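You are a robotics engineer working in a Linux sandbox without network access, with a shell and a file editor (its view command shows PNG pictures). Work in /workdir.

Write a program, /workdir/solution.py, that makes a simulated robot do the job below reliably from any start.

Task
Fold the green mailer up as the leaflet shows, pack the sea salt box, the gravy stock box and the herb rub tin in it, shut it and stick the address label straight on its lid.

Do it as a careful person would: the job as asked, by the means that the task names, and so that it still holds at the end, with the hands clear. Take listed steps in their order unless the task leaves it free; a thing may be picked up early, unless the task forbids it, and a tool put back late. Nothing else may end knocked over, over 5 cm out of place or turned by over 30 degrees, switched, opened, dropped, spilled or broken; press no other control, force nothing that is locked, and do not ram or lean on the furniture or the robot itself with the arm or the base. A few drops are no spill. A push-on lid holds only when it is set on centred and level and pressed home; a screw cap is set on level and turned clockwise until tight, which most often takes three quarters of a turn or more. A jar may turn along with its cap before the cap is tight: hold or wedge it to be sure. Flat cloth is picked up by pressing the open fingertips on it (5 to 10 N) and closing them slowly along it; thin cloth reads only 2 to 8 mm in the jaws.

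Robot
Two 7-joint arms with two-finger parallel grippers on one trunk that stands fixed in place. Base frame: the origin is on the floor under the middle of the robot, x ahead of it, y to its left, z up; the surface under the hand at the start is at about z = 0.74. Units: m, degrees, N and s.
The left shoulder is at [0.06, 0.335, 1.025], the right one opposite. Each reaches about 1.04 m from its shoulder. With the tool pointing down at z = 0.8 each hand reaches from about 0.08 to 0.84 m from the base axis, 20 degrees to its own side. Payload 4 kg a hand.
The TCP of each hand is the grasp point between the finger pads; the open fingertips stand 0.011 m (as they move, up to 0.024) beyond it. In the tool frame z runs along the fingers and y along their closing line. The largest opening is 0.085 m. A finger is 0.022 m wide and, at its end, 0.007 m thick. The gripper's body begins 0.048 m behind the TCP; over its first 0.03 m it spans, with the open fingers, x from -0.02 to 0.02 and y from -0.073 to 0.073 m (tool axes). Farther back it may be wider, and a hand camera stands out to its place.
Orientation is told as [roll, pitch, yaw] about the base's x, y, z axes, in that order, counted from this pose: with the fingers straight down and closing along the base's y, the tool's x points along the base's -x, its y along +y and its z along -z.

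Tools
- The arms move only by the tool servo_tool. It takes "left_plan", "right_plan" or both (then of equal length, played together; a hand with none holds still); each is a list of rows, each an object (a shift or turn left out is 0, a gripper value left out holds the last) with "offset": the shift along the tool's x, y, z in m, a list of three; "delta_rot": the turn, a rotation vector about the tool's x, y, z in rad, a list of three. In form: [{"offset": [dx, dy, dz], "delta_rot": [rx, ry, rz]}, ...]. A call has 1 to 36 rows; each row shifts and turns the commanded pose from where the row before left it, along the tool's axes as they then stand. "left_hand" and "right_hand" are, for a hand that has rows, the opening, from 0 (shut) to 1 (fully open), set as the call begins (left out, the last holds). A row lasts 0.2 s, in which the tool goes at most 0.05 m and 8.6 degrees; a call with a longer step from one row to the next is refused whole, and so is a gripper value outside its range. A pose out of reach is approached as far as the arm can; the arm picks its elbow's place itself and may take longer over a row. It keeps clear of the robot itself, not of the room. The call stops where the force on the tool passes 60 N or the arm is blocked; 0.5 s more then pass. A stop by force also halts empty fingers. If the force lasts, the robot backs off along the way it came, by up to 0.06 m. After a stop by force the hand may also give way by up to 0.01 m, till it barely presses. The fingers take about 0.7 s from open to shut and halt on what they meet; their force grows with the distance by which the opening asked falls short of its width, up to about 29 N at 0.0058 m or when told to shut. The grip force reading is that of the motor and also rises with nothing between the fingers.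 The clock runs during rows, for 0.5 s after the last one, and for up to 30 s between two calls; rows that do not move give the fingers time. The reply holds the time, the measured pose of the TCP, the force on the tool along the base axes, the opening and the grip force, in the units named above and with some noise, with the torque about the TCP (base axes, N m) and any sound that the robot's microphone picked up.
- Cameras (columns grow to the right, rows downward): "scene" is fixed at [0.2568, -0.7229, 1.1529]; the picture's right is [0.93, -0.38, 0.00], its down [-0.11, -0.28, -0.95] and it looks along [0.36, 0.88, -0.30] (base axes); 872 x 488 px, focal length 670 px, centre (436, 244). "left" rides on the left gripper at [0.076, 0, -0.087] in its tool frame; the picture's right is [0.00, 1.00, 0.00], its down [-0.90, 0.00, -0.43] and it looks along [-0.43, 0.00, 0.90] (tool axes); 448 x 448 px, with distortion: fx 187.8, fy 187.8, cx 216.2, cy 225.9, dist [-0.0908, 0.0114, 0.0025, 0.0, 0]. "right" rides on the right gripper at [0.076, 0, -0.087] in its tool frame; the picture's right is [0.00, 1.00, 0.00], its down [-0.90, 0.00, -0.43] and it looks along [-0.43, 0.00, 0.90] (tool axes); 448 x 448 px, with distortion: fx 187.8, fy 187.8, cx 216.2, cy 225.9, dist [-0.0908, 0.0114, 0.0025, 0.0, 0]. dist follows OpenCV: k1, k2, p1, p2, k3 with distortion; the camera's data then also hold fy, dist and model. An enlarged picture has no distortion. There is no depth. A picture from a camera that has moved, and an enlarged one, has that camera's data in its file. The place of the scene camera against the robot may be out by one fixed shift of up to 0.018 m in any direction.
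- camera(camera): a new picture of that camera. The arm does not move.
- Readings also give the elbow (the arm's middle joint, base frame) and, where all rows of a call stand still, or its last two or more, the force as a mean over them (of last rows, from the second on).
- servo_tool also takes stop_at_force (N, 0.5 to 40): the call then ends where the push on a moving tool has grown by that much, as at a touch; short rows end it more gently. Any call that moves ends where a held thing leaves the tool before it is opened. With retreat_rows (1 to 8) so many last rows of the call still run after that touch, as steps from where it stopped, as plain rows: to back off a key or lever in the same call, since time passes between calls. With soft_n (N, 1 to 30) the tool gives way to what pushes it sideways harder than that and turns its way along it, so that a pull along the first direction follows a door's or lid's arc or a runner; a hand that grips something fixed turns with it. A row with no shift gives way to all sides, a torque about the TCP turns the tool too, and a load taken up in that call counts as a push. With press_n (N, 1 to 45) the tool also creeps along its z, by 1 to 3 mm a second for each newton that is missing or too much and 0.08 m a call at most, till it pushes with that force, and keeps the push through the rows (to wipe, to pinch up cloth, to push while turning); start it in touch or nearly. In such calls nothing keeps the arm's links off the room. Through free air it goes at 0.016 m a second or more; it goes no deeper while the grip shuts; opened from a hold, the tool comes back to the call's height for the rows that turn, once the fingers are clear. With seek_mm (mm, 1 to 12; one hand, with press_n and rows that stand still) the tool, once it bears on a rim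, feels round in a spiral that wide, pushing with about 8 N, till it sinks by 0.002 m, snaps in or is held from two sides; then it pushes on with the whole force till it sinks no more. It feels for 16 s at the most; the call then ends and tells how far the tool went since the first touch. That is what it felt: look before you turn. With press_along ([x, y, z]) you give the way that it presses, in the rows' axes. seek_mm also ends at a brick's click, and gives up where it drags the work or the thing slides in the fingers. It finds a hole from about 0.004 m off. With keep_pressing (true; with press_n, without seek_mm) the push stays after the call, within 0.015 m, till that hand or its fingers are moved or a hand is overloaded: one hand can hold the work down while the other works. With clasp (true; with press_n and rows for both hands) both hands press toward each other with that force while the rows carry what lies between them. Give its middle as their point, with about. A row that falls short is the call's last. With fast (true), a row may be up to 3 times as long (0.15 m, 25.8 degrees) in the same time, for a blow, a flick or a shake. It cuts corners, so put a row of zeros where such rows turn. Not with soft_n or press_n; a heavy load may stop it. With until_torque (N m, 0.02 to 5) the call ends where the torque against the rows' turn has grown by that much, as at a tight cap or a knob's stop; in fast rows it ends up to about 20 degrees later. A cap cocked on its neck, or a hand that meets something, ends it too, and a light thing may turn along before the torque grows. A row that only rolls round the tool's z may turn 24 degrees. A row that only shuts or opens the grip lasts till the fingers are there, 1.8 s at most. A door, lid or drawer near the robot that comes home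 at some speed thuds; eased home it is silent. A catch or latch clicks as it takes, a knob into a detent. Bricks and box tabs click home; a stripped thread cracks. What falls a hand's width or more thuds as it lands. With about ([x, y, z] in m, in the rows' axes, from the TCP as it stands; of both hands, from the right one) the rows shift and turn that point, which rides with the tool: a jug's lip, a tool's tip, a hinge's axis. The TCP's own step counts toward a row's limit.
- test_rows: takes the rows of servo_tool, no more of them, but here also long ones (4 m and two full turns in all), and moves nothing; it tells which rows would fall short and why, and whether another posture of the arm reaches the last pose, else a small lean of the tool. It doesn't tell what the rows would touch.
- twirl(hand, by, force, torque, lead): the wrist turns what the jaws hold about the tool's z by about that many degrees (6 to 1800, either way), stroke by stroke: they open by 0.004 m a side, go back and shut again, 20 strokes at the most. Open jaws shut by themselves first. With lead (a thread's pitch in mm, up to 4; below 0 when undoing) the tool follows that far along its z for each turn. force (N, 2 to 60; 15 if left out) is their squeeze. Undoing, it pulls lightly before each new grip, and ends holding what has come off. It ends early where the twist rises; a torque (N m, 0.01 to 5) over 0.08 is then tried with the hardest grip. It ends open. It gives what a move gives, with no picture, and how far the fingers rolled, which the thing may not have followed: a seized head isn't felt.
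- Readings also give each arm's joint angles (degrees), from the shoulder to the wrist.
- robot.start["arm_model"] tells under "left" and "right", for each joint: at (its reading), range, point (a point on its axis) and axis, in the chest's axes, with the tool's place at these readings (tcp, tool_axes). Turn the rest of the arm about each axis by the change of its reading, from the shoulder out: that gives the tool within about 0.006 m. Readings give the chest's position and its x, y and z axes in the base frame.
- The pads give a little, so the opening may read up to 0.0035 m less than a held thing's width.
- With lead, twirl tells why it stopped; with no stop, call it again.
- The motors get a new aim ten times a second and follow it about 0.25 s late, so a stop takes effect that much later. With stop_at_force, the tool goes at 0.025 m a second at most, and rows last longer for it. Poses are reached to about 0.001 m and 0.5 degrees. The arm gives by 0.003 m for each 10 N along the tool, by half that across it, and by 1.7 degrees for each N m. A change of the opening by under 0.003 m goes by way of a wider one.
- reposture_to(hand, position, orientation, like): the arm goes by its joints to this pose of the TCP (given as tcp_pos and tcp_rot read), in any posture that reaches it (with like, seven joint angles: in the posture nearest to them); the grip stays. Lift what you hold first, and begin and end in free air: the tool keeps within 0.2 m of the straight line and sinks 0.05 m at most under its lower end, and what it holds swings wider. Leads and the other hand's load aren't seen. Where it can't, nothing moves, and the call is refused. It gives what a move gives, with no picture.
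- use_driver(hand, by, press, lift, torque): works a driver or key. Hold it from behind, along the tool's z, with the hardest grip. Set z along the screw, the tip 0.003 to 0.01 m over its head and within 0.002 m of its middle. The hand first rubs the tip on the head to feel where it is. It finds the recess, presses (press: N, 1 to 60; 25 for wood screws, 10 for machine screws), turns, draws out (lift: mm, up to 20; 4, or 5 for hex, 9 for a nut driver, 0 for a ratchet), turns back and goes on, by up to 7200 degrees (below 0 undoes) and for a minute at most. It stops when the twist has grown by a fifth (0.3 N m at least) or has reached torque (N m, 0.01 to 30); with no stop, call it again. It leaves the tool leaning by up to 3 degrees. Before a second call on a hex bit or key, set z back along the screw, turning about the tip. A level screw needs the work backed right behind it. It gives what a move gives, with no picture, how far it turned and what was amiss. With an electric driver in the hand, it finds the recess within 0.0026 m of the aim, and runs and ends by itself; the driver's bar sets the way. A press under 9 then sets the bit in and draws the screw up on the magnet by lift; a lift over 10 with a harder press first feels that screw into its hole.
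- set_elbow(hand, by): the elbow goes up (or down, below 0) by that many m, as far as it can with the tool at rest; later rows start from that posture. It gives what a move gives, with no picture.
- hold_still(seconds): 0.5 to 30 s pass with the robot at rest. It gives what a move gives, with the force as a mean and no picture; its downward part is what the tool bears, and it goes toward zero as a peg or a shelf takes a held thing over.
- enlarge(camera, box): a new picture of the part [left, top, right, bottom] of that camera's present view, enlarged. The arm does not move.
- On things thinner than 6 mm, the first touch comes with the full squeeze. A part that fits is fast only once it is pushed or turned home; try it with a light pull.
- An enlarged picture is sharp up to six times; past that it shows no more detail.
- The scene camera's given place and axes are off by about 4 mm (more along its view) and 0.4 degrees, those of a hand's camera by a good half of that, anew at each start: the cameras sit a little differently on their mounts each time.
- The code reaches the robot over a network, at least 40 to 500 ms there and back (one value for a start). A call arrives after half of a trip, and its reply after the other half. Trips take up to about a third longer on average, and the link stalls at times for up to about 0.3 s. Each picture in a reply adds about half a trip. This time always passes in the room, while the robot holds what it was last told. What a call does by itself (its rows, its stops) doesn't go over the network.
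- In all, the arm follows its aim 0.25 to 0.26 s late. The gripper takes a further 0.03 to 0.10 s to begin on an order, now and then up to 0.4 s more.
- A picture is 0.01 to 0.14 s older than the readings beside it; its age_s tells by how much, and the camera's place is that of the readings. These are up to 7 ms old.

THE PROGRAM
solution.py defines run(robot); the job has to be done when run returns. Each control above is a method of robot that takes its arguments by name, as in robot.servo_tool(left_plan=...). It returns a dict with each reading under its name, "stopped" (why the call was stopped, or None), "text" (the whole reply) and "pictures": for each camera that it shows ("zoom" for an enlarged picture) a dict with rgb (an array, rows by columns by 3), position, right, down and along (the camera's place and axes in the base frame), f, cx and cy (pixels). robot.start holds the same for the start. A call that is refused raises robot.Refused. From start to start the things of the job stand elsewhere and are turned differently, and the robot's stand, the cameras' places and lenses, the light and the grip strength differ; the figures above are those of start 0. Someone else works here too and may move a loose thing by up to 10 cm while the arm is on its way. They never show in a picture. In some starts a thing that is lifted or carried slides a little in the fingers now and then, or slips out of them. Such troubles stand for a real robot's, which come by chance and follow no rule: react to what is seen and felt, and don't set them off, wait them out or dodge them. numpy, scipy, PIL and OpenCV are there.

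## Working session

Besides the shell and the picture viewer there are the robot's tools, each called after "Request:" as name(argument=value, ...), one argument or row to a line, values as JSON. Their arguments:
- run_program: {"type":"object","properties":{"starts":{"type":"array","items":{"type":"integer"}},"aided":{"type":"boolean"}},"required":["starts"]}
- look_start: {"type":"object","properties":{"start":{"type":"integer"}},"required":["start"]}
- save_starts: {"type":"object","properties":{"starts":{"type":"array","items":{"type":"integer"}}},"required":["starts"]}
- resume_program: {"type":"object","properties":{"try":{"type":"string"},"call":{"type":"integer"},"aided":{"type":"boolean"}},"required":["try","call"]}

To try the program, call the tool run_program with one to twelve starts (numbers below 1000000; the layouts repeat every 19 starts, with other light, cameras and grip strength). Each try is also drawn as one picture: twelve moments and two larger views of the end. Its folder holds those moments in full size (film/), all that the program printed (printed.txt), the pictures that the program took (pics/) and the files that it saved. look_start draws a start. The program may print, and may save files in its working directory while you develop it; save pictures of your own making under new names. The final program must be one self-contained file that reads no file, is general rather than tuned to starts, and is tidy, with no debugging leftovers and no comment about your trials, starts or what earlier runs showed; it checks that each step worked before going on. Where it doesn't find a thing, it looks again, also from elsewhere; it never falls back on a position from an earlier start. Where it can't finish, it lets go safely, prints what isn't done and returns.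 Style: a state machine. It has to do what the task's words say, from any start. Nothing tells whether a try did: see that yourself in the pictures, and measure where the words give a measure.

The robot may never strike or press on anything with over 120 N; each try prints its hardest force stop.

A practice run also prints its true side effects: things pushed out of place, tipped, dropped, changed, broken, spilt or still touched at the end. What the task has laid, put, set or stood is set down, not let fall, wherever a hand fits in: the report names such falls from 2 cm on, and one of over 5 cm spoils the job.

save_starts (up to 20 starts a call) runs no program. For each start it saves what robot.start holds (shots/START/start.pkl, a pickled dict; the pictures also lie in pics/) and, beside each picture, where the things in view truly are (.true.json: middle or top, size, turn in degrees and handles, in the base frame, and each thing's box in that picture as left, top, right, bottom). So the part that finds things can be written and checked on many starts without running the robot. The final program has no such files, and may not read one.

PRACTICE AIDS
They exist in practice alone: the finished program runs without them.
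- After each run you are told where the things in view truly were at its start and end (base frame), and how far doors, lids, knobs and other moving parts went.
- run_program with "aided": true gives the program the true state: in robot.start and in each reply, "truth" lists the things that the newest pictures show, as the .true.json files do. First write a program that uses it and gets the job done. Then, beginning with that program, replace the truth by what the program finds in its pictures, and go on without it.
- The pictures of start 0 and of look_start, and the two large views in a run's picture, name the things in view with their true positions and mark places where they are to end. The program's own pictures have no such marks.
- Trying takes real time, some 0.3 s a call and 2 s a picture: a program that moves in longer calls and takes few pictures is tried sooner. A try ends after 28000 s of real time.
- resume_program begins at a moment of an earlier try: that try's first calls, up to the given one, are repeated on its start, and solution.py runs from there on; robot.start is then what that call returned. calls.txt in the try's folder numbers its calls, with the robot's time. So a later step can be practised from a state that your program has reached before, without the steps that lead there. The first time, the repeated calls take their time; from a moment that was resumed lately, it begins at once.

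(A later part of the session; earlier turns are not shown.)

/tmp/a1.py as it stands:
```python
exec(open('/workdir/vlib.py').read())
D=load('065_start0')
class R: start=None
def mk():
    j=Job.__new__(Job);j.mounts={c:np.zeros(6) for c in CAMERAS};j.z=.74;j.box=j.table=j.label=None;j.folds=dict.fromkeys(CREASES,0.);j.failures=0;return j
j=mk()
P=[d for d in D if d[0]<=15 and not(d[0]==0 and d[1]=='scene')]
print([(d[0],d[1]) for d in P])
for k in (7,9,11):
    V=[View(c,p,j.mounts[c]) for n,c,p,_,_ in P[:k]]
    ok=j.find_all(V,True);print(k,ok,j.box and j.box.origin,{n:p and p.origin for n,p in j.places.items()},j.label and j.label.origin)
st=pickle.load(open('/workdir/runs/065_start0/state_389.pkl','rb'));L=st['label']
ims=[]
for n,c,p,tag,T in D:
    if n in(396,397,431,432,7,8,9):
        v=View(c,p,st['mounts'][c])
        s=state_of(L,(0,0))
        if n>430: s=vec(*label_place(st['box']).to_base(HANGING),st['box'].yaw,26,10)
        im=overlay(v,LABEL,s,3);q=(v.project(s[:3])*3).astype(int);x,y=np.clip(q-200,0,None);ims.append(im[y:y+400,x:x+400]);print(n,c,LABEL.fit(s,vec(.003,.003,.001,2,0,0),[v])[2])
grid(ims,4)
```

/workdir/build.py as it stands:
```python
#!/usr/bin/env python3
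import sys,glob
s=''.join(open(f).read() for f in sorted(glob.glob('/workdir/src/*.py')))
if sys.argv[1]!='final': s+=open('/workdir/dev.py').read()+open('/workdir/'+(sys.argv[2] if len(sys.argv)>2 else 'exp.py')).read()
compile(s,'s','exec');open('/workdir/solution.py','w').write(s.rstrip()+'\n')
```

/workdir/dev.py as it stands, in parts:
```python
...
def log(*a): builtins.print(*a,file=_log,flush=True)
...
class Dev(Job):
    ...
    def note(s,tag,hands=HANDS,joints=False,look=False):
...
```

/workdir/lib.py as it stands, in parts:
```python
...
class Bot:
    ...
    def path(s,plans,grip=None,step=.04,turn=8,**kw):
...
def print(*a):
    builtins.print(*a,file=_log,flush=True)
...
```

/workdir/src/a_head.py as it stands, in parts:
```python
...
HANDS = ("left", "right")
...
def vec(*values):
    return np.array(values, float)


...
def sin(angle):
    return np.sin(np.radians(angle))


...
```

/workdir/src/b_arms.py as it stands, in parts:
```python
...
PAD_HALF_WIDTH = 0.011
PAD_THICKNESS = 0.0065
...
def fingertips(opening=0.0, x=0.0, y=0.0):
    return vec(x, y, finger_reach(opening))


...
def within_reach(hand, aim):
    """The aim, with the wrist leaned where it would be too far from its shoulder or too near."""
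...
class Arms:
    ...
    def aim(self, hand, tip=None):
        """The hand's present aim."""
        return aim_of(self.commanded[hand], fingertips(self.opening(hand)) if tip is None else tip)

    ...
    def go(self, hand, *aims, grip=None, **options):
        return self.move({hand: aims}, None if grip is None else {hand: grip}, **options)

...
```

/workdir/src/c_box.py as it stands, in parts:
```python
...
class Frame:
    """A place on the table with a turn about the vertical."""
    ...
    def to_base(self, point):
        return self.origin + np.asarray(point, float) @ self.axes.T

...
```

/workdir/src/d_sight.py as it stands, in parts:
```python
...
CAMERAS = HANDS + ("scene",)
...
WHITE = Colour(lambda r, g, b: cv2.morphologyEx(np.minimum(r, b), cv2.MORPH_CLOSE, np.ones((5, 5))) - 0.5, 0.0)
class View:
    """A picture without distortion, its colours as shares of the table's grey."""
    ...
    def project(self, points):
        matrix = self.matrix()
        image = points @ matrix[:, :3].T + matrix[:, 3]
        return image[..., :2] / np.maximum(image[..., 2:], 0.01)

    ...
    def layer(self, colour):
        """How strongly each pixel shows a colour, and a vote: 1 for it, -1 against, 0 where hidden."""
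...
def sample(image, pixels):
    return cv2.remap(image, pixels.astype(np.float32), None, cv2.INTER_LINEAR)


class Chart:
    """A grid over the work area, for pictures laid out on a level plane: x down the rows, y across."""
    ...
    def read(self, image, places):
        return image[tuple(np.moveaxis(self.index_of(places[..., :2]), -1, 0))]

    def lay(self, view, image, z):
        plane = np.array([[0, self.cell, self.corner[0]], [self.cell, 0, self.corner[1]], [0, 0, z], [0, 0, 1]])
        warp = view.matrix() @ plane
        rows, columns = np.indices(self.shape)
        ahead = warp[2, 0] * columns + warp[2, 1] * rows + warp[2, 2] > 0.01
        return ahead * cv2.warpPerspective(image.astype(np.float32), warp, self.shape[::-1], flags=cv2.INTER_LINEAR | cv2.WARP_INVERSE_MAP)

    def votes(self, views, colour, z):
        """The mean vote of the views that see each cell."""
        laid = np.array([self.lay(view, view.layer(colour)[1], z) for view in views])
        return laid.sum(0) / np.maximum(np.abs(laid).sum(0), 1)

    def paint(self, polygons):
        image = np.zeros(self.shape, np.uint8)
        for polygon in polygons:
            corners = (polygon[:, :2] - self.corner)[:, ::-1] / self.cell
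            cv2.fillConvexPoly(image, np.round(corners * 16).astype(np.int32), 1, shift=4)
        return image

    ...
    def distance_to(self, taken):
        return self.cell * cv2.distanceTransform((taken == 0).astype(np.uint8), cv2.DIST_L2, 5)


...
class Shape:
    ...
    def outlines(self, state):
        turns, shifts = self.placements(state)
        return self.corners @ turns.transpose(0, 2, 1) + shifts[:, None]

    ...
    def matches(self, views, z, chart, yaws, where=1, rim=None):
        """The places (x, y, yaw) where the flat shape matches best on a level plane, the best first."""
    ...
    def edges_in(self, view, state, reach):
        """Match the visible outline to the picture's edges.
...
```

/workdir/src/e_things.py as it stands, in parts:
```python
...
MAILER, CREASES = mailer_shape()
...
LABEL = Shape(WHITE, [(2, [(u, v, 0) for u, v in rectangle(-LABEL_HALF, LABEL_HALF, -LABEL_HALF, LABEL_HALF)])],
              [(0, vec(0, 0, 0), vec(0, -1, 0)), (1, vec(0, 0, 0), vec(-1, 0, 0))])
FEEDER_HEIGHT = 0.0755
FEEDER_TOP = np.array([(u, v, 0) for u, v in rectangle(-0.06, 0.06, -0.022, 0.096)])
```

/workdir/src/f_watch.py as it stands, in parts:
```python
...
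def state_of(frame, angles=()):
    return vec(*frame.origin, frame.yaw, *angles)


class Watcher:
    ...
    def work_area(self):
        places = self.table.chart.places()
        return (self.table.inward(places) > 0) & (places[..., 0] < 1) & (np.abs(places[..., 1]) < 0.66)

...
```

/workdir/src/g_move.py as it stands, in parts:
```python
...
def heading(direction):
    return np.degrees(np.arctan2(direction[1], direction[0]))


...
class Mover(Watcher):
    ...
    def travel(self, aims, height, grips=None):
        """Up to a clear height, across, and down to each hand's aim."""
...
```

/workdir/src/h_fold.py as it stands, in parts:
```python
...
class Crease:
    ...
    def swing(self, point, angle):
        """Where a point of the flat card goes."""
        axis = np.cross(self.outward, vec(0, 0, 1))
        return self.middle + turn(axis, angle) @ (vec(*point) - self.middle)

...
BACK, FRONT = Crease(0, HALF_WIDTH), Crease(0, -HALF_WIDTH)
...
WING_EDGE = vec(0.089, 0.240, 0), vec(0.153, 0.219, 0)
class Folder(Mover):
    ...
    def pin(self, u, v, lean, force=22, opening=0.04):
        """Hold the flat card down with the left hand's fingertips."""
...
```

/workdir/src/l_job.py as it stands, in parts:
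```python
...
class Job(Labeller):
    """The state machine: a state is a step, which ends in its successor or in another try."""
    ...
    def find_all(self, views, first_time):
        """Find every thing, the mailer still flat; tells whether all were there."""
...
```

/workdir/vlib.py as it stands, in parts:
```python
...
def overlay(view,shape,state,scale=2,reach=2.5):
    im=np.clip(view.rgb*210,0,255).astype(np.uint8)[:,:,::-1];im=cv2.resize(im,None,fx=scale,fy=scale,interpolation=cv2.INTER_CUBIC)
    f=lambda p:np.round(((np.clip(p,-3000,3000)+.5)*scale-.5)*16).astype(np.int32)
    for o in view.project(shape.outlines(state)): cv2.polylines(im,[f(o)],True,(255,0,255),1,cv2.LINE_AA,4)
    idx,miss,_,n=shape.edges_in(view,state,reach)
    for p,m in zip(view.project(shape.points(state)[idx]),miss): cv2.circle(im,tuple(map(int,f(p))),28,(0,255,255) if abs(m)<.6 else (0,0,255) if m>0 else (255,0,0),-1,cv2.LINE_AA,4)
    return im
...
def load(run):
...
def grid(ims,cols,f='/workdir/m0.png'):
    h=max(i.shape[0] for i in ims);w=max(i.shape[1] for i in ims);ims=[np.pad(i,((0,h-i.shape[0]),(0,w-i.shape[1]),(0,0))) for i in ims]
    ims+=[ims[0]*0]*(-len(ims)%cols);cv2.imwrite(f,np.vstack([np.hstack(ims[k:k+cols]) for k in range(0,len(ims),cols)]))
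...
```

View /workdir/m0.png

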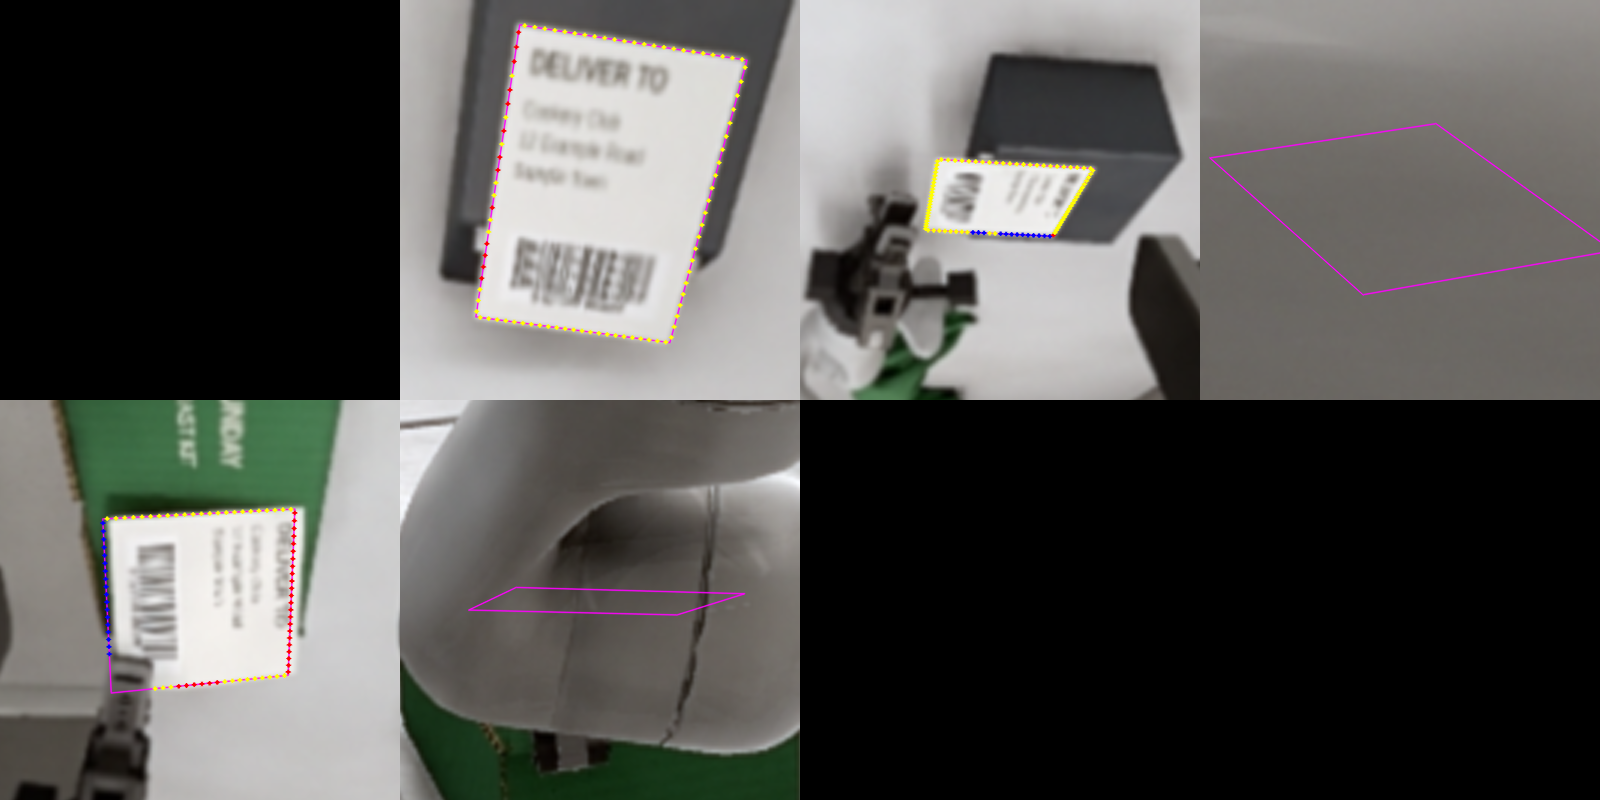

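```bash
cd /workdir && cat >> /tmp/a1.py <<'E'
V=[View(c,p,j.mounts[c]) for n,c,p,_,_ in P]
print([m.round(3) for m in LABEL.matches([v for v in V[:7] if v.camera!='scene'],.74+FEEDER_HEIGHT,j.table.chart,range(0,360,6),j.work_area(),FEEDER_TOP)],L.origin,L.yaw)
ims=[]
for v in V:
    s=state_of(L,(0,0));idx,miss,_,n=LABEL.edges_in(v,s,2);print(v.camera,(abs(miss)<1.2).sum(),n,v.project(s[:3]).round())
    im=overlay(v,LABEL,s,2);q=(v.project(s[:3])*2).astype(int);x,y=np.clip(q-150,0,None)
    if n: ims.append(im[y:y+300,x:x+300])
grid(ims,4)
E
python3 /tmp/a1.py | tail -12
```

```text
[array([  0.208,  -0.556, 186.   ]), array([ 0.244, -0.112, 18.   ]), array([  0.94 ,  -0.332, 270.   ]), array([ 0.248,  0.156, 90.   ])] [ 0.6932 -0.2512  0.8156] -95.76044294685187
left 0 0 [-80. 316.]
right 14 20 [148. 334.]
left 16 16 [302. 403.]
right 49 59 [321. 310.]
scene 89 91 [669. 381.]
left 0 0 [646.  66.]
right 92 92 [323.  66.]
left 0 0 [657. 169.]
right 87 91 [182. 167.]
left 19 19 [156. 377.]
right 30 43 [323. 310.]
```

View /workdir/m0.png

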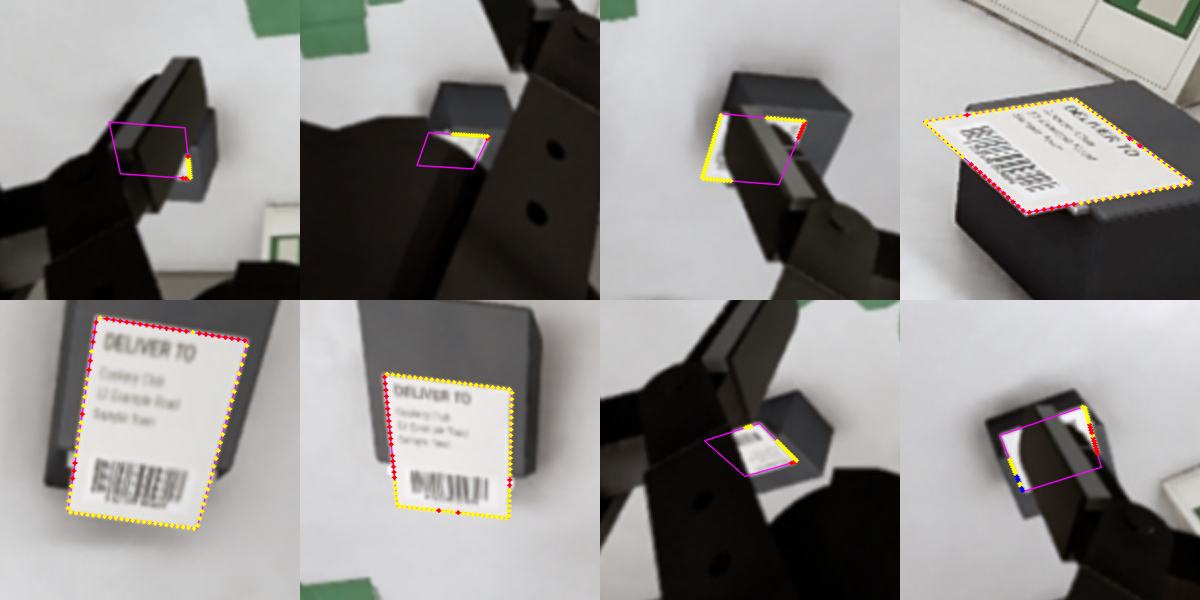

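```bash
cd /workdir && cat > /tmp/a2.py <<'E'
exec(open('/workdir/vlib.py').read())
for run in sorted(glob.glob('/workdir/runs/06[245]_*')):
    run=os.path.basename(run);D=load(run);t=[d[4]['address label'] for d in D[:12] if 'address label' in d[4]][0]
    F=Frame(*t['centre'],t['yaw']);o=[]
    for n,c,p,tag,T in D:
        if c=='zoom' or not(n<16 or tag.startswith('peel')) or len(o)>7: continue
        v=View(c,p,np.zeros(6));m=v.layer(WHITE)[0]+.5
        if c=='scene': continue
        a=v.project(F.to_base([(u,w,0) for u in(-.03,0,.03) for w in(.06,.07,.085)]));b=v.project(F.to_base([(u,w,0) for u in(-.03,0,.03) for w in(-.03,0,.03)]))
        if (np.vstack([a,b])<10).any() or (np.vstack([a,b])>495).any() or sample(v.own_hand.astype(np.float32),b[None]).max()>0: continue
        o.append(f"{np.median(sample(m,a[None])):.2f}/{np.median(sample(m,b[None])):.2f}")
    print(run,*o)
E
python3 /tmp/a2.py
```

```text
062_start1 0.35/1.15 0.34/1.11 0.37/1.11
062_start11 0.34/1.09 0.35/1.07
062_start13 0.38/1.09 0.42/1.06
062_start16 0.35/1.11 0.34/1.05 0.38/1.10
062_start18 0.33/1.08 0.33/1.04 0.35/1.08
062_start3 0.40/1.13 0.42/1.10
062_start5 0.39/1.06 0.39/1.04 0.44/1.07
062_start6 0.35/1.10 0.36/1.13 0.37/1.03
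062_start7 0.39/1.14 0.38/1.08 0.40/1.02
062_start9 0.39/1.11 0.35/1.01 0.39/1.01
064_start1 0.35/1.15 0.35/1.11 0.36/1.10 0.35/1.10 0.47/1.10 0.35/1.13 0.35/0.34
064_start13 0.38/1.10 0.42/1.06 0.36/1.04 0.44/1.04 0.36/1.09 0.39/1.01 0.36/1.03 0.44/1.03
064_start17 0.35/1.08
064_start18 0.33/1.08 0.33/1.05 0.35/1.09 0.34/1.04 0.40/1.05 0.34/1.09 0.32/1.03 0.39/1.05
064_start5 0.39/1.06 0.38/1.04 0.43/1.06 0.39/1.07 0.51/1.05 0.39/1.09 0.39/0.36
064_start9 0.39/1.11 0.35/1.02 0.39/1.02 0.37/1.07 0.46/1.06 0.39/1.11 0.42/1.09 0.38/1.08
065_start0 0.45/1.10 0.37/1.04 0.42/1.02 0.38/1.11 0.37/1.04 0.42/1.01 0.37/1.11 0.36/0.32
065_start10 0.34/1.07 0.34/1.04 0.38/1.06 0.35/1.06 0.44/1.11
065_start11 0.34/1.09 0.35/1.08 0.32/0.94 0.38/0.96 0.34/1.06 0.33/0.20
065_start17 0.35/1.08 0.36/1.08 0.37/1.06 0.45/1.11 0.37/1.11 0.36/0.33
065_start18 0.33/1.08 0.33/1.05 0.35/1.09 0.33/1.03 0.39/1.05 0.34/1.10 0.33/0.30
065_start2 0.34/1.09 0.30/1.00 0.38/1.03 0.31/1.07 0.31/0.26
065_start3 0.40/1.12 0.42/1.10
065_start4 0.23/1.08 0.37/1.09 0.33/0.98 0.39/1.03 0.34/1.04 0.33/0.27
065_start6 0.35/1.10 0.36/1.12 0.37/1.04
065_start7 0.39/1.14 0.38/1.07 0.40/1.02
065_start8 0.33/1.06 0.34/1.12 0.31/1.05 0.42/1.07 0.32/1.08 0.32/0.28
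065_start9 0.39/1.11 0.35/1.02 0.39/1.02 0.38/1.07 0.46/1.06 0.39/1.11 0.37/0.33
```

```bash
cd /workdir && cat > /tmp/a3.py <<'E'
exec(open('/workdir/vlib.py').read())
def mk():
    j=Job.__new__(Job);j.mounts={c:np.zeros(6) for c in CAMERAS};j.z=.74;j.box=j.table=j.label=None;j.folds=dict.fromkeys(CREASES,0.);j.failures=0;return j
D=load('065_start0');j=mk()
P=[d for d in D if d[0]<=15 and not(d[0]==0 and d[1]=='scene')]
V=[View(c,p,j.mounts[c]) for n,c,p,_,_ in P[:7]]
j.find_all(V,True);print(j.table.edge,pickle.load(open('/workdir/runs/065_start0/state_389.pkl','rb'))['table'].edge)
ch=j.table.chart;H=[v for v in V if v.camera!='scene']
ims=[(ch.lay(v,v.rgb[...,0],.74)*200).clip(0,255).astype(np.uint8) for v in H]+[((ch.votes(H,WHITE,.8155)+1)*127).astype(np.uint8),(j.work_area()*255).astype(np.uint8)]
grid([cv2.cvtColor(i,cv2.COLOR_GRAY2BGR) for i in ims],3)
E
python3 /tmp/a3.py
```

```text
[-0.005  0.176] [-0.01   0.376]
```

View /workdir/m0.png

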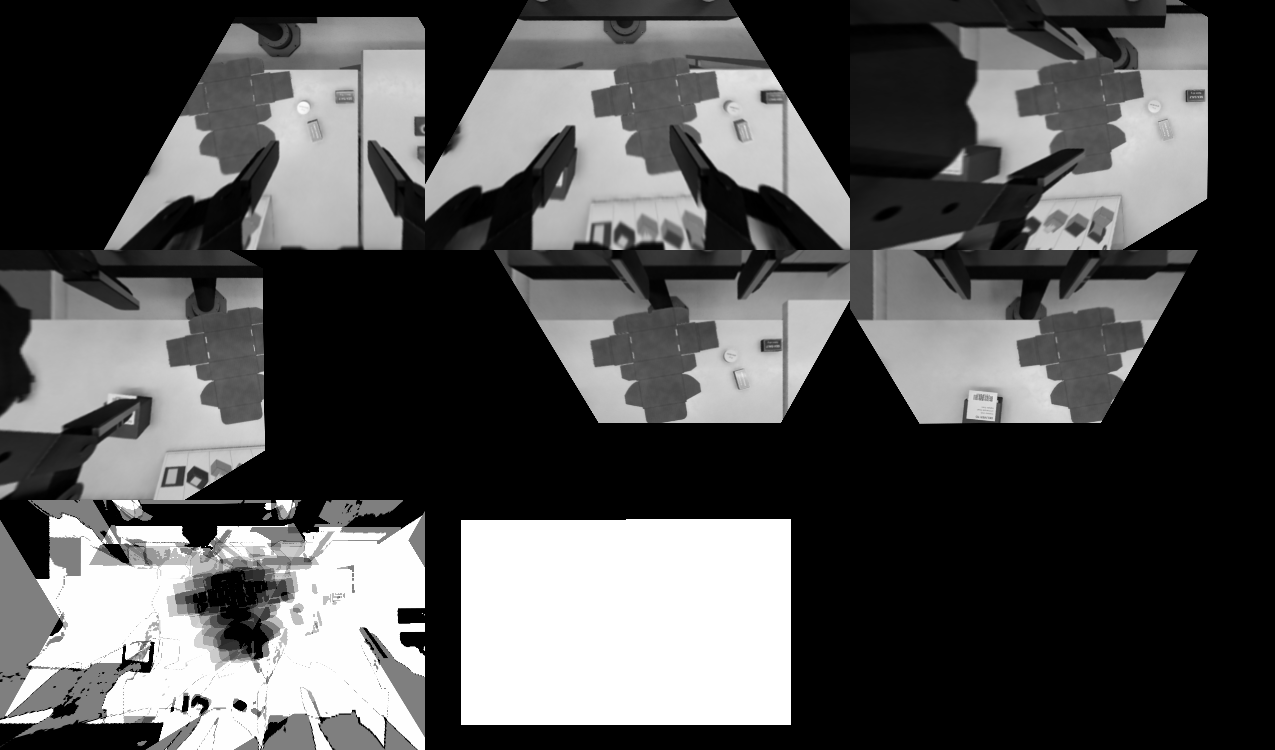

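```bash
cd /workdir && cat ed.py && cat > /tmp/a4.py <<'E'
exec(open('/workdir/vlib.py').read())
ch=Chart(.004)
y = np.arange(-0.5, 0.55, 0.01)
lines = np.array([(slope, x) for slope in np.arange(-0.15, 0.151, 0.005) for x in np.arange(0.15, 0.55, 0.002)])
x = lines[:, :1] * y + lines[:, 1:]
done=set()
for run in sorted(glob.glob('/workdir/runs/06[245]_*'))[::-1]:
    run=os.path.basename(run);k=run.split('start')[1]
    if k in done: continue
    done.add(k);D=load(run);V=[View(c,p,np.zeros(6)) for n,c,p,_,_ in D[:12] if c in HANDS][:6]
    t=[d[4]['green mailer'] for d in D[:12] if 'green mailer' in d[4]][0]
    blank=MAILER.outlines(vec(*t['centre'][:2],.74,t['yaw'],*[0]*16));fb=ch.distance_to(ch.paint(blank))
    seen = np.array([ch.lay(view, ~view.own_hand & (view.brightness > 0), .74) > 0.99 for view in V]);o=[]
    hidden = ~(np.roll(seen, -2, 1) & np.roll(seen, 2, 1)) | (fb < 0.02)
    for lo in(.5,.65,.75):
        g=np.array([ch.lay(view, np.clip(view.rgb[..., 0], lo, 1), .74) for view in V])
        r=np.ma.median(np.ma.array(np.roll(g, -2, 1) - np.roll(g, 2, 1), mask=hidden),0).filled(0)
        s=np.clip(ch.read(r, np.stack([x, 0 * x + y], -1)),-.15,.15).sum(1);b=s.argmax();far=abs(lines[:,1]-lines[b,1])>.03
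        o.append(f"{lines[b,1]:.3f} {s[b]:.1f} ({lines[far][s[far].argmax(),1]:.2f} {s[far].max():.1f})")
    print(run,*o,sep=' | ')
E
python3 /tmp/a4.py
```

```text
def sub(f,a,b,n=1):
    import glob
    f=glob.glob('/workdir/src/'+f+'*')[0];s=open(f).read();assert s.count(a)>=1,(f,a);assert n==0 or s.count(a)==1,('many',f,a);open(f,'w').write(s.replace(a,b))
def between(f,a,z,b):
    "replace from a up to (not including) z"
    import glob
    f=glob.glob('/workdir/src/'+f+'*')[0];s=open(f).read();i=s.index(a);k=s.index(z,i) if z else len(s);open(f,'w').write(s[:i]+b+s[k:])
065_start9 | 0.322 14.7 (0.19 11.3) | 0.322 14.7 (0.18 7.1) | 0.326 14.5 (0.36 3.7)
065_start8 | 0.376 15.7 (0.41 4.3) | 0.374 15.7 (0.41 4.3) | 0.374 15.3 (0.41 4.2)
065_start7 | 0.322 10.3 (0.19 8.7) | 0.322 10.3 (0.20 6.3) | 0.322 10.3 (0.35 3.9)
065_start6 | 0.374 11.2 (0.20 8.2) | 0.374 11.1 (0.34 4.9) | 0.376 10.9 (0.35 4.3)
065_start4 | 0.326 15.4 (0.21 4.6) | 0.326 15.4 (0.36 4.0) | 0.326 15.3 (0.36 4.0)
065_start3 | 0.330 15.4 (0.18 9.9) | 0.330 15.4 (0.18 6.7) | 0.330 15.1 (0.36 3.3)
065_start2 | 0.276 9.9 (0.18 8.9) | 0.276 9.9 (0.18 4.3) | 0.276 9.7 (0.31 3.4)
065_start18 | 0.274 13.8 (0.19 8.0) | 0.274 13.8 (0.22 4.3) | 0.274 13.2 (0.30 4.0)
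065_start17 | 0.326 7.6 (0.29 4.8) | 0.330 7.6 (0.29 4.4) | 0.328 7.6 (0.30 3.8)
065_start11 | 0.324 10.2 (0.29 5.5) | 0.322 10.2 (0.29 4.7) | 0.326 9.9 (0.30 3.9)
065_start10 | 0.274 11.9 (0.19 10.4) | 0.274 11.8 (0.30 4.4) | 0.274 11.3 (0.30 4.1)
065_start0 | 0.180 10.8 (0.37 9.1) | 0.372 9.1 (0.18 7.8) | 0.376 8.4 (0.18 2.9)
064_start5 | 0.326 11.5 (0.19 9.9) | 0.326 11.5 (0.19 6.1) | 0.326 11.5 (0.36 3.8)
064_start13 | 0.274 13.3 (0.18 9.6) | 0.274 13.3 (0.18 5.4) | 0.278 13.0 (0.31 4.1)
064_start1 | 0.422 11.2 (0.45 4.9) | 0.422 11.1 (0.45 4.9) | 0.426 11.1 (0.46 4.2)
062_start16 | 0.324 15.4 (0.19 9.2) | 0.324 15.4 (0.19 6.9) | 0.324 15.3 (0.35 3.4)
```

```bash
cd /workdir && for d in runs/064_* runs/065_*; do echo -n "$d $(grep plan $d/log.txt | tail -1 | sed 's/.*at//') "; awk '/== crease the back/{on=1} /== crease the front/{on=0} on' $d/log.txt | grep -E 'pushed|handed' | sed 's/.*\(pushed [0-9.]*\|handed\).* r\[/\1 [/; s/ o.*//; s/pushed 0.00/p/; s/handed/H/' | tr '\n' ';' | cut -c1-260; echo; done
```

```text
runs/064_start1  [496,41] -90.6 goal [497,40] 1 p40 [116,245,1] F[1,6,0];H [117,240,15] F[3,3,0];

runs/064_start13  [383,150] -90.2 goal [383,150] 1 p40 [115,244,0] F[1,5,3];H [117,240,12] F[1,4,0];

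runs/064_start17  
runs/064_start18  [385,0] -90.0 goal [384,0] 1 p40 [116,245,0] F[1,5,1];H [118,240,13] F[2,6,0];

runs/064_start5  [432,120] -89.7 goal [433,125] 1 p40 [115,245,0] F[1,5,2];H [117,239,12] F[2,4,0];

runs/064_start9  [432,30] -90.0 goal [432,30] 1 p40 [116,244,0] F[1,6,1];H [119,239,13] F[3,5,0];

runs/065_start0  [450,60] -90.1 goal [450,60] 1 p40 [116,245,1] F[1,7,1];H [118,240,13] F[3,6,0];

runs/065_start10  [384,20] -90.0 goal [384,20] 1 p40 [115,244,1] F[2,5,0];H [117,239,13] F[3,4,-1];

runs/065_start11  [432,-1] -90.0 goal [432,0] 1 p40 [117,245,1] F[2,8,-1];H [118,240,14] F[3,8,0];

runs/065_start17  [435,-11] -89.8 goal [436,-10] 1 p40 [116,245,1] F[1,7,2];H [119,239,12] F[2,6,0];

runs/065_start18  [385,-1] -89.7 goal [384,0] 1 p40 [115,245,1] F[2,7,3];H [117,240,13] F[3,7,0];

runs/065_start2  [380,51] -90.1 goal [380,50] 1 p40 [115,244,1] F[1,6,0];H [117,239,14] F[1,5,0];

runs/065_start3  [439,84] -90.4 goal [437,85] 1 p40 [116,244,0] F[2,4,2];H [119,239,12] F[2,4,0];

runs/065_start4  [437,55] -90.4 goal [438,50] 1 p40 [114,245,0] F[1,7,1];H [117,240,12] F[1,6,0];

runs/065_start6  [449,-49] -90.1 goal [449,-50] 1 p40 [115,244,2] F[1,6,0];H [117,239,15] F[2,6,0];

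runs/065_start7  [536,72] 154.1 goal [433,60] 33 
runs/065_start8  [452,134] -90.1 goal [450,135] 1 p40 [116,244,1] F[1,4,3];p51 [116,243,1] F[0,5,2];H [114,236,13] F[0,1,-1];p40 [115,244,1] F[1,4,2];p61 [116,243,1] F[0,6,2];p70 [116,243,1] F[1,7,1];H [114,234,12] F[0,0,-1];p40 [115,244,1] F[1,4,2];p69 [116,242,1] F[2,7,1];p77 [116,242,1] F[1,7,2];p87 [117,2

runs/065_start9  [433,31] -90.1 goal [432,30] 1 p40 [116,244,1] F[2,6,0];H [118,239,14] F[2,5,0];
```

```bash
cd /workdir && cat > exp.py <<'E'
MOST_FAILURES=1;RESUME=('065_start8',51,'crease the back');HIDE=('F','lbe','lfe','rbe','rfe','lo','lt','li','ro','rt','ri','lw')
def crease_back(self):
    global WRIST_REACH
    self.pin(-0.05, -0.028, 20)
    near, far = WING_EDGE
    hand,crease,first,second,tilt="right", BACK, near + 0.15 * (far - near), near + 0.6 * (far - near), 25
    span = np.linalg.norm(second - first);along = (second - first) / span;normal = np.cross(vec(0, 0, 1), along);order = np.sign(normal @ crease.outward);normal *= order
    opening = span - PAD_THICKNESS;dip = span * sin(tilt)
    def at(angle, squeeze, lean, lag, depth=dip, finger=0):
        tip = fingertips(opening, -PAD_HALF_WIDTH, order * (finger - 0.5) * span) - vec(0, 0, depth)
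        point = crease.swing((first, second)[finger] - normal * squeeze, angle) - vec(0, 0, 0.0005)
        return self.box.aim(point, heading(normal) + order * np.degrees(lag / span), along[:2] * lean, tip)
    arms=self.arms;low = np.degrees((dip + 0.007) / ((second - crease.middle) @ crease.outward))
    self.travel({hand: at(0, -0.008, -1, 0.004, -0.005)}, .06, {hand: opening})
    for reach in (.71,.71,.726,.726):
        WRIST_REACH=.25,reach;squeeze=.005
        a=at(0, squeeze, -1, 0.004, 0.0003);log('reach',reach,a.lean,within_reach(hand,a).lean)
        arms.go(hand, at(0, -0.007, -1, 0.004, 0.0017), at(0, squeeze, -1, 0.004, 0.0017),*[at(0, squeeze, -1, 0.004, 0.0003)] * 4, step=0.004)
        def N(t): self.note(t+f" z{arms.tip(hand,a.tip)[2]*1e3-740:.1f} {np.round(arms.reading['right_tcp_rot'],1)}",[hand],look=True)
        N('pushed')
        for k,x in enumerate((at(low, squeeze, -1, 0.004, 0), at(low, squeeze, tilt, 0.004, 0),at(low + 1, squeeze, tilt, -0.004, finger=1), at(low + 1, squeeze, 0, -0.005, finger=1))):
            arms.go(hand,x,step=.008);N(k and str(k) or '0')
        arms.go(hand, at(low + 2, -0.01, 0, 0), at(0, -0.01, -1, 0.004, -0.005), step=0.015, grip=opening)
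    raise Stop
Dev.crease_back=crease_back
E
./build.py dev
```

```text
(no output)
```

Request:
resume_program(
  try="runs/065_start8",
  call=51,
  aided=true,
)

```text
start 8: the program ran to its end; ended at 116 s after 53 calls; force stops 0; side effects: kit box is still touched; picture: runs/066_start8/film.png
truly, at the start (base frame, m): green mailer middle [0.543, 0.122, 0.741], turned -84.0 degrees; sea salt box middle [0.47, 0.452, 0.749], turned -162.0 degrees; green mailer inside top [0.547, 0.122, 0.743], turned -84.0 degrees; gravy stock box middle [0.641, 0.392, 0.748], turned 119.0 degrees; herb rub tin middle [0.748, 0.399, 0.749], turned 120.0 degrees; address label middle [0.745, -0.177, 0.815], turned -54.0 degrees; green mailer right front ear middle [0.461, -0.008, 0.741], turned to -0.0 degrees (shut 90.0, open 0.0); green mailer right wall top middle [0.56, -0.052, 0.741], turned to 0.0 degrees (shut 90.0, open 0.0); green mailer right outer wall middle [0.556, -0.013, 0.741], turned to -0.0 degrees (shut 90.0, open 0.0); green mailer right inner wall middle [0.563, -0.091, 0.741], turned to 0.0 degrees (shut 90.0, open 0.0); green mailer left inner wall middle [0.522, 0.335, 0.741], turned to 0.0 degrees (shut 90.0, open 0.0); green mailer front wall middle [0.448, 0.113, 0.741], turned to 0.0 degrees (shut 90.0, open 0.0); green mailer right back ear middle [0.648, 0.01, 0.741], turned to 0.0 degrees (shut 90.0, open 0.0); green mailer left wall top middle [0.526, 0.296, 0.741], turned to 0.0 degrees (shut 90.0, open 0.0); green mailer left outer wall middle [0.53, 0.256, 0.741], turned to -0.0 degrees (shut 90.0, open 0.0); green mailer back wall middle [0.638, 0.131, 0.741], turned to -0.0 degrees (shut 90.0, open 0.0)
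truly, at the end (base frame, m): green mailer middle [0.45, 0.132, 0.741], turned -91.0 degrees; sea salt box middle [0.471, 0.484, 0.749], turned -60.0 degrees; green mailer inside top [0.454, 0.132, 0.743], turned -91.0 degrees; gravy stock box middle [0.641, 0.392, 0.748], turned 119.0 degrees; herb rub tin middle [0.748, 0.399, 0.749], turned 120.0 degrees; address label middle [0.745, -0.177, 0.815], turned -54.0 degrees; green mailer right lid wing middle [0.638, 0.015, 0.742], turned to 0.2 degrees (shut 90.0, open 0.0); green mailer front wall middle [0.355, 0.134, 0.742], turned to 0.0 degrees (shut 90.0, open 0.0); green mailer left outer wall middle [0.452, 0.267, 0.741], turned to 0.0 degrees (shut 90.0, open 0.0); green mailer left front ear middle [0.358, 0.255, 0.742], turned to 0.0 degrees (shut 90.0, open 0.0); green mailer tuck flap middle [0.73, 0.128, 0.742], turned to 0.2 degrees (shut 90.0, open 0.0); green mailer left wall top middle [0.453, 0.307, 0.742], turned to 0.0 degrees (shut 90.0, open 0.0); green mailer back wall middle [0.546, 0.131, 0.742], turned to 0.1 degrees (shut 90.0, open 0.0); green mailer lid middle [0.64, 0.129, 0.742], turned to -0.1 degrees (shut 90.0, open 0.0); green mailer left back ear middle [0.546, 0.252, 0.742], turned to 0.9 degrees (shut 90.0, open 0.0); green mailer left inner wall middle [0.454, 0.346, 0.742], turned to -0.0 degrees (shut 90.0, open 0.0)
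truly, parts that move: green mailer right front ear turns from 90 (shut) to 0 (open) degrees: -0 at the start, -0 to -0 on the way, 0 at the end; green mailer right wall top turns from 90 (shut) to 0 (open) degrees: 0 at the start, 0 to 0 on the way, 0 at the end; green mailer right outer wall turns from 90 (shut) to 0 (open) degrees: -0 at the start, -0 to -0 on the way, 0 at the end; green mailer right inner wall turns from 90 (shut) to 0 (open) degrees: 0 at the start, 0 to 0 on the way, 0 at the end; green mailer left inner wall turns from 90 (shut) to 0 (open) degrees: 0 at the start, 0 to 0 on the way, -0 at the end; green mailer front wall turns from 90 (shut) to 0 (open) degrees: 0 at the start, 0 to 0 on the way, 0 at the end; green mailer right back ear turns from 90 (shut) to 0 (open) degrees: 0 at the start, 0 to 0.1 on the way, 0 at the end; green mailer left wall top turns from 90 (shut) to 0 (open) degrees: 0 at the start, 0 to 0 on the way, 0 at the end
```

```bash
cd /workdir && cat runs/066*/log.txt | cut -c1-200
```

```text
== crease the back wall #51 t68 real78
  loc #58 s0.79 n1 e[0,0],-0.1 moved[1,0]
reach 0.71 [0.3126 0.9499] [-2.7574 -0.792 ]
   pushed z1.1 [ -1.4   3.2 169.2] #62 r[116,244,1] F[0,6,3] o24 box[0,0,1] y0 t0 
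   0 z20.4 [ -1.3   3.1 169.2] #64 r[117,242,20] F[2,5,0] o24 box[0,-1,1] y0 t0 B=4 L=3 rw=2
   1 z20.7 [-24.8   3.6 168.1] #66 r[115,242,15] F[2,4,0] o24 box[0,-1,1] y0 t0 B=4 L=3
   2 z24.2 [-25.1  -3.1 154.8] #68 r[113,239,17] F[0,1,0] o24 box[0,-1,1] y0 t0 
   3 z11.3 [ -1.9   1.3 152.3] #70 r[117,239,11] F[0,0,0] o24 box[0,-1,1] y0 t0 
reach 0.71 [0.3126 0.9499] [-2.7574 -0.792 ]
   pushed z1.2 [ -1.3   2.8 169.1] #73 r[116,244,1] F[1,3,2] o24 box[0,-1,1] y0 t0 
   0 z19.3 [ -1.1   2.8 169. ] #75 r[116,242,19] F[2,4,0] o24 box[0,-1,1] y0 t0 B=4 L=3 rw=2
   1 z20.4 [-24.7   3.5 168.3] #77 r[115,243,15] F[1,4,0] o24 box[0,-1,1] y0 t0 B=4 L=3
   2 z23.1 [-25.   -3.  154.8] #79 r[115,242,16] F[2,3,-1] o24 box[0,-1,1] y0 t0 B=3 L=3 rw=2
   3 z11.0 [ -2.    1.6 152.3] #81 r[118,241,11] F[0,3,-1] o24 box[1,-1,1] y-1 t0 B=3 L=3 rw=4
reach 0.726 [0.3126 0.9499] [-0.3632  0.5664]
   pushed z0.5 [  0.3   0.9 169.1] #84 r[115,243,1] F[0,4,1] o24 box[1,-1,1] y-1 t0 
   0 z19.9 [  0.5   0.8 169.1] #86 r[116,242,20] F[1,5,0] o24 box[1,-1,1] y-1 t0 B=4 L=3
   1 z19.8 [-24.8   3.2 168.6] #88 r[114,242,14] F[1,3,-1] o24 box[1,-1,1] y-1 t0 B=4 L=3
   2 z23.4 [-24.9  -3.2 154.8] #90 r[115,241,16] F[1,2,0] o24 box[1,-1,1] y-1 t0 B=3 L=3 rw=2
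   3 z10.4 [ -0.1   0.2 152.4] #92 r[118,240,10] F[0,4,0] o24 box[1,-2,1] y-1 t0 B=3 L=3 rw=4
reach 0.726 [0.3126 0.9499] [-0.3632  0.5664]
   pushed z0.4 [  0.4   0.4 169.3] #95 r[115,243,0] F[1,4,-1] o24 box[1,-2,1] y-1 t0 
   0 z19.6 [  0.5   0.4 169.3] #97 r[115,242,20] F[2,2,0] o24 box[1,-2,1] y-1 t0 B=4 L=3
   1 z21.5 [-25.1   3.1 168.6] #99 r[113,241,15] F[0,-1,0] o24 box[1,-2,1] y-1 t0 
   2 z22.6 [-25.1  -3.3 154.8] #101 r[114,240,15] F[0,2,0] o24 box[1,-2,1] y-1 t0 
   3 z10.1 [ -0.4   0.  152.7] #103 r[118,239,10] F[-1,-1,1] o24 box[1,-2,1] y-1 t0 
stopped
```

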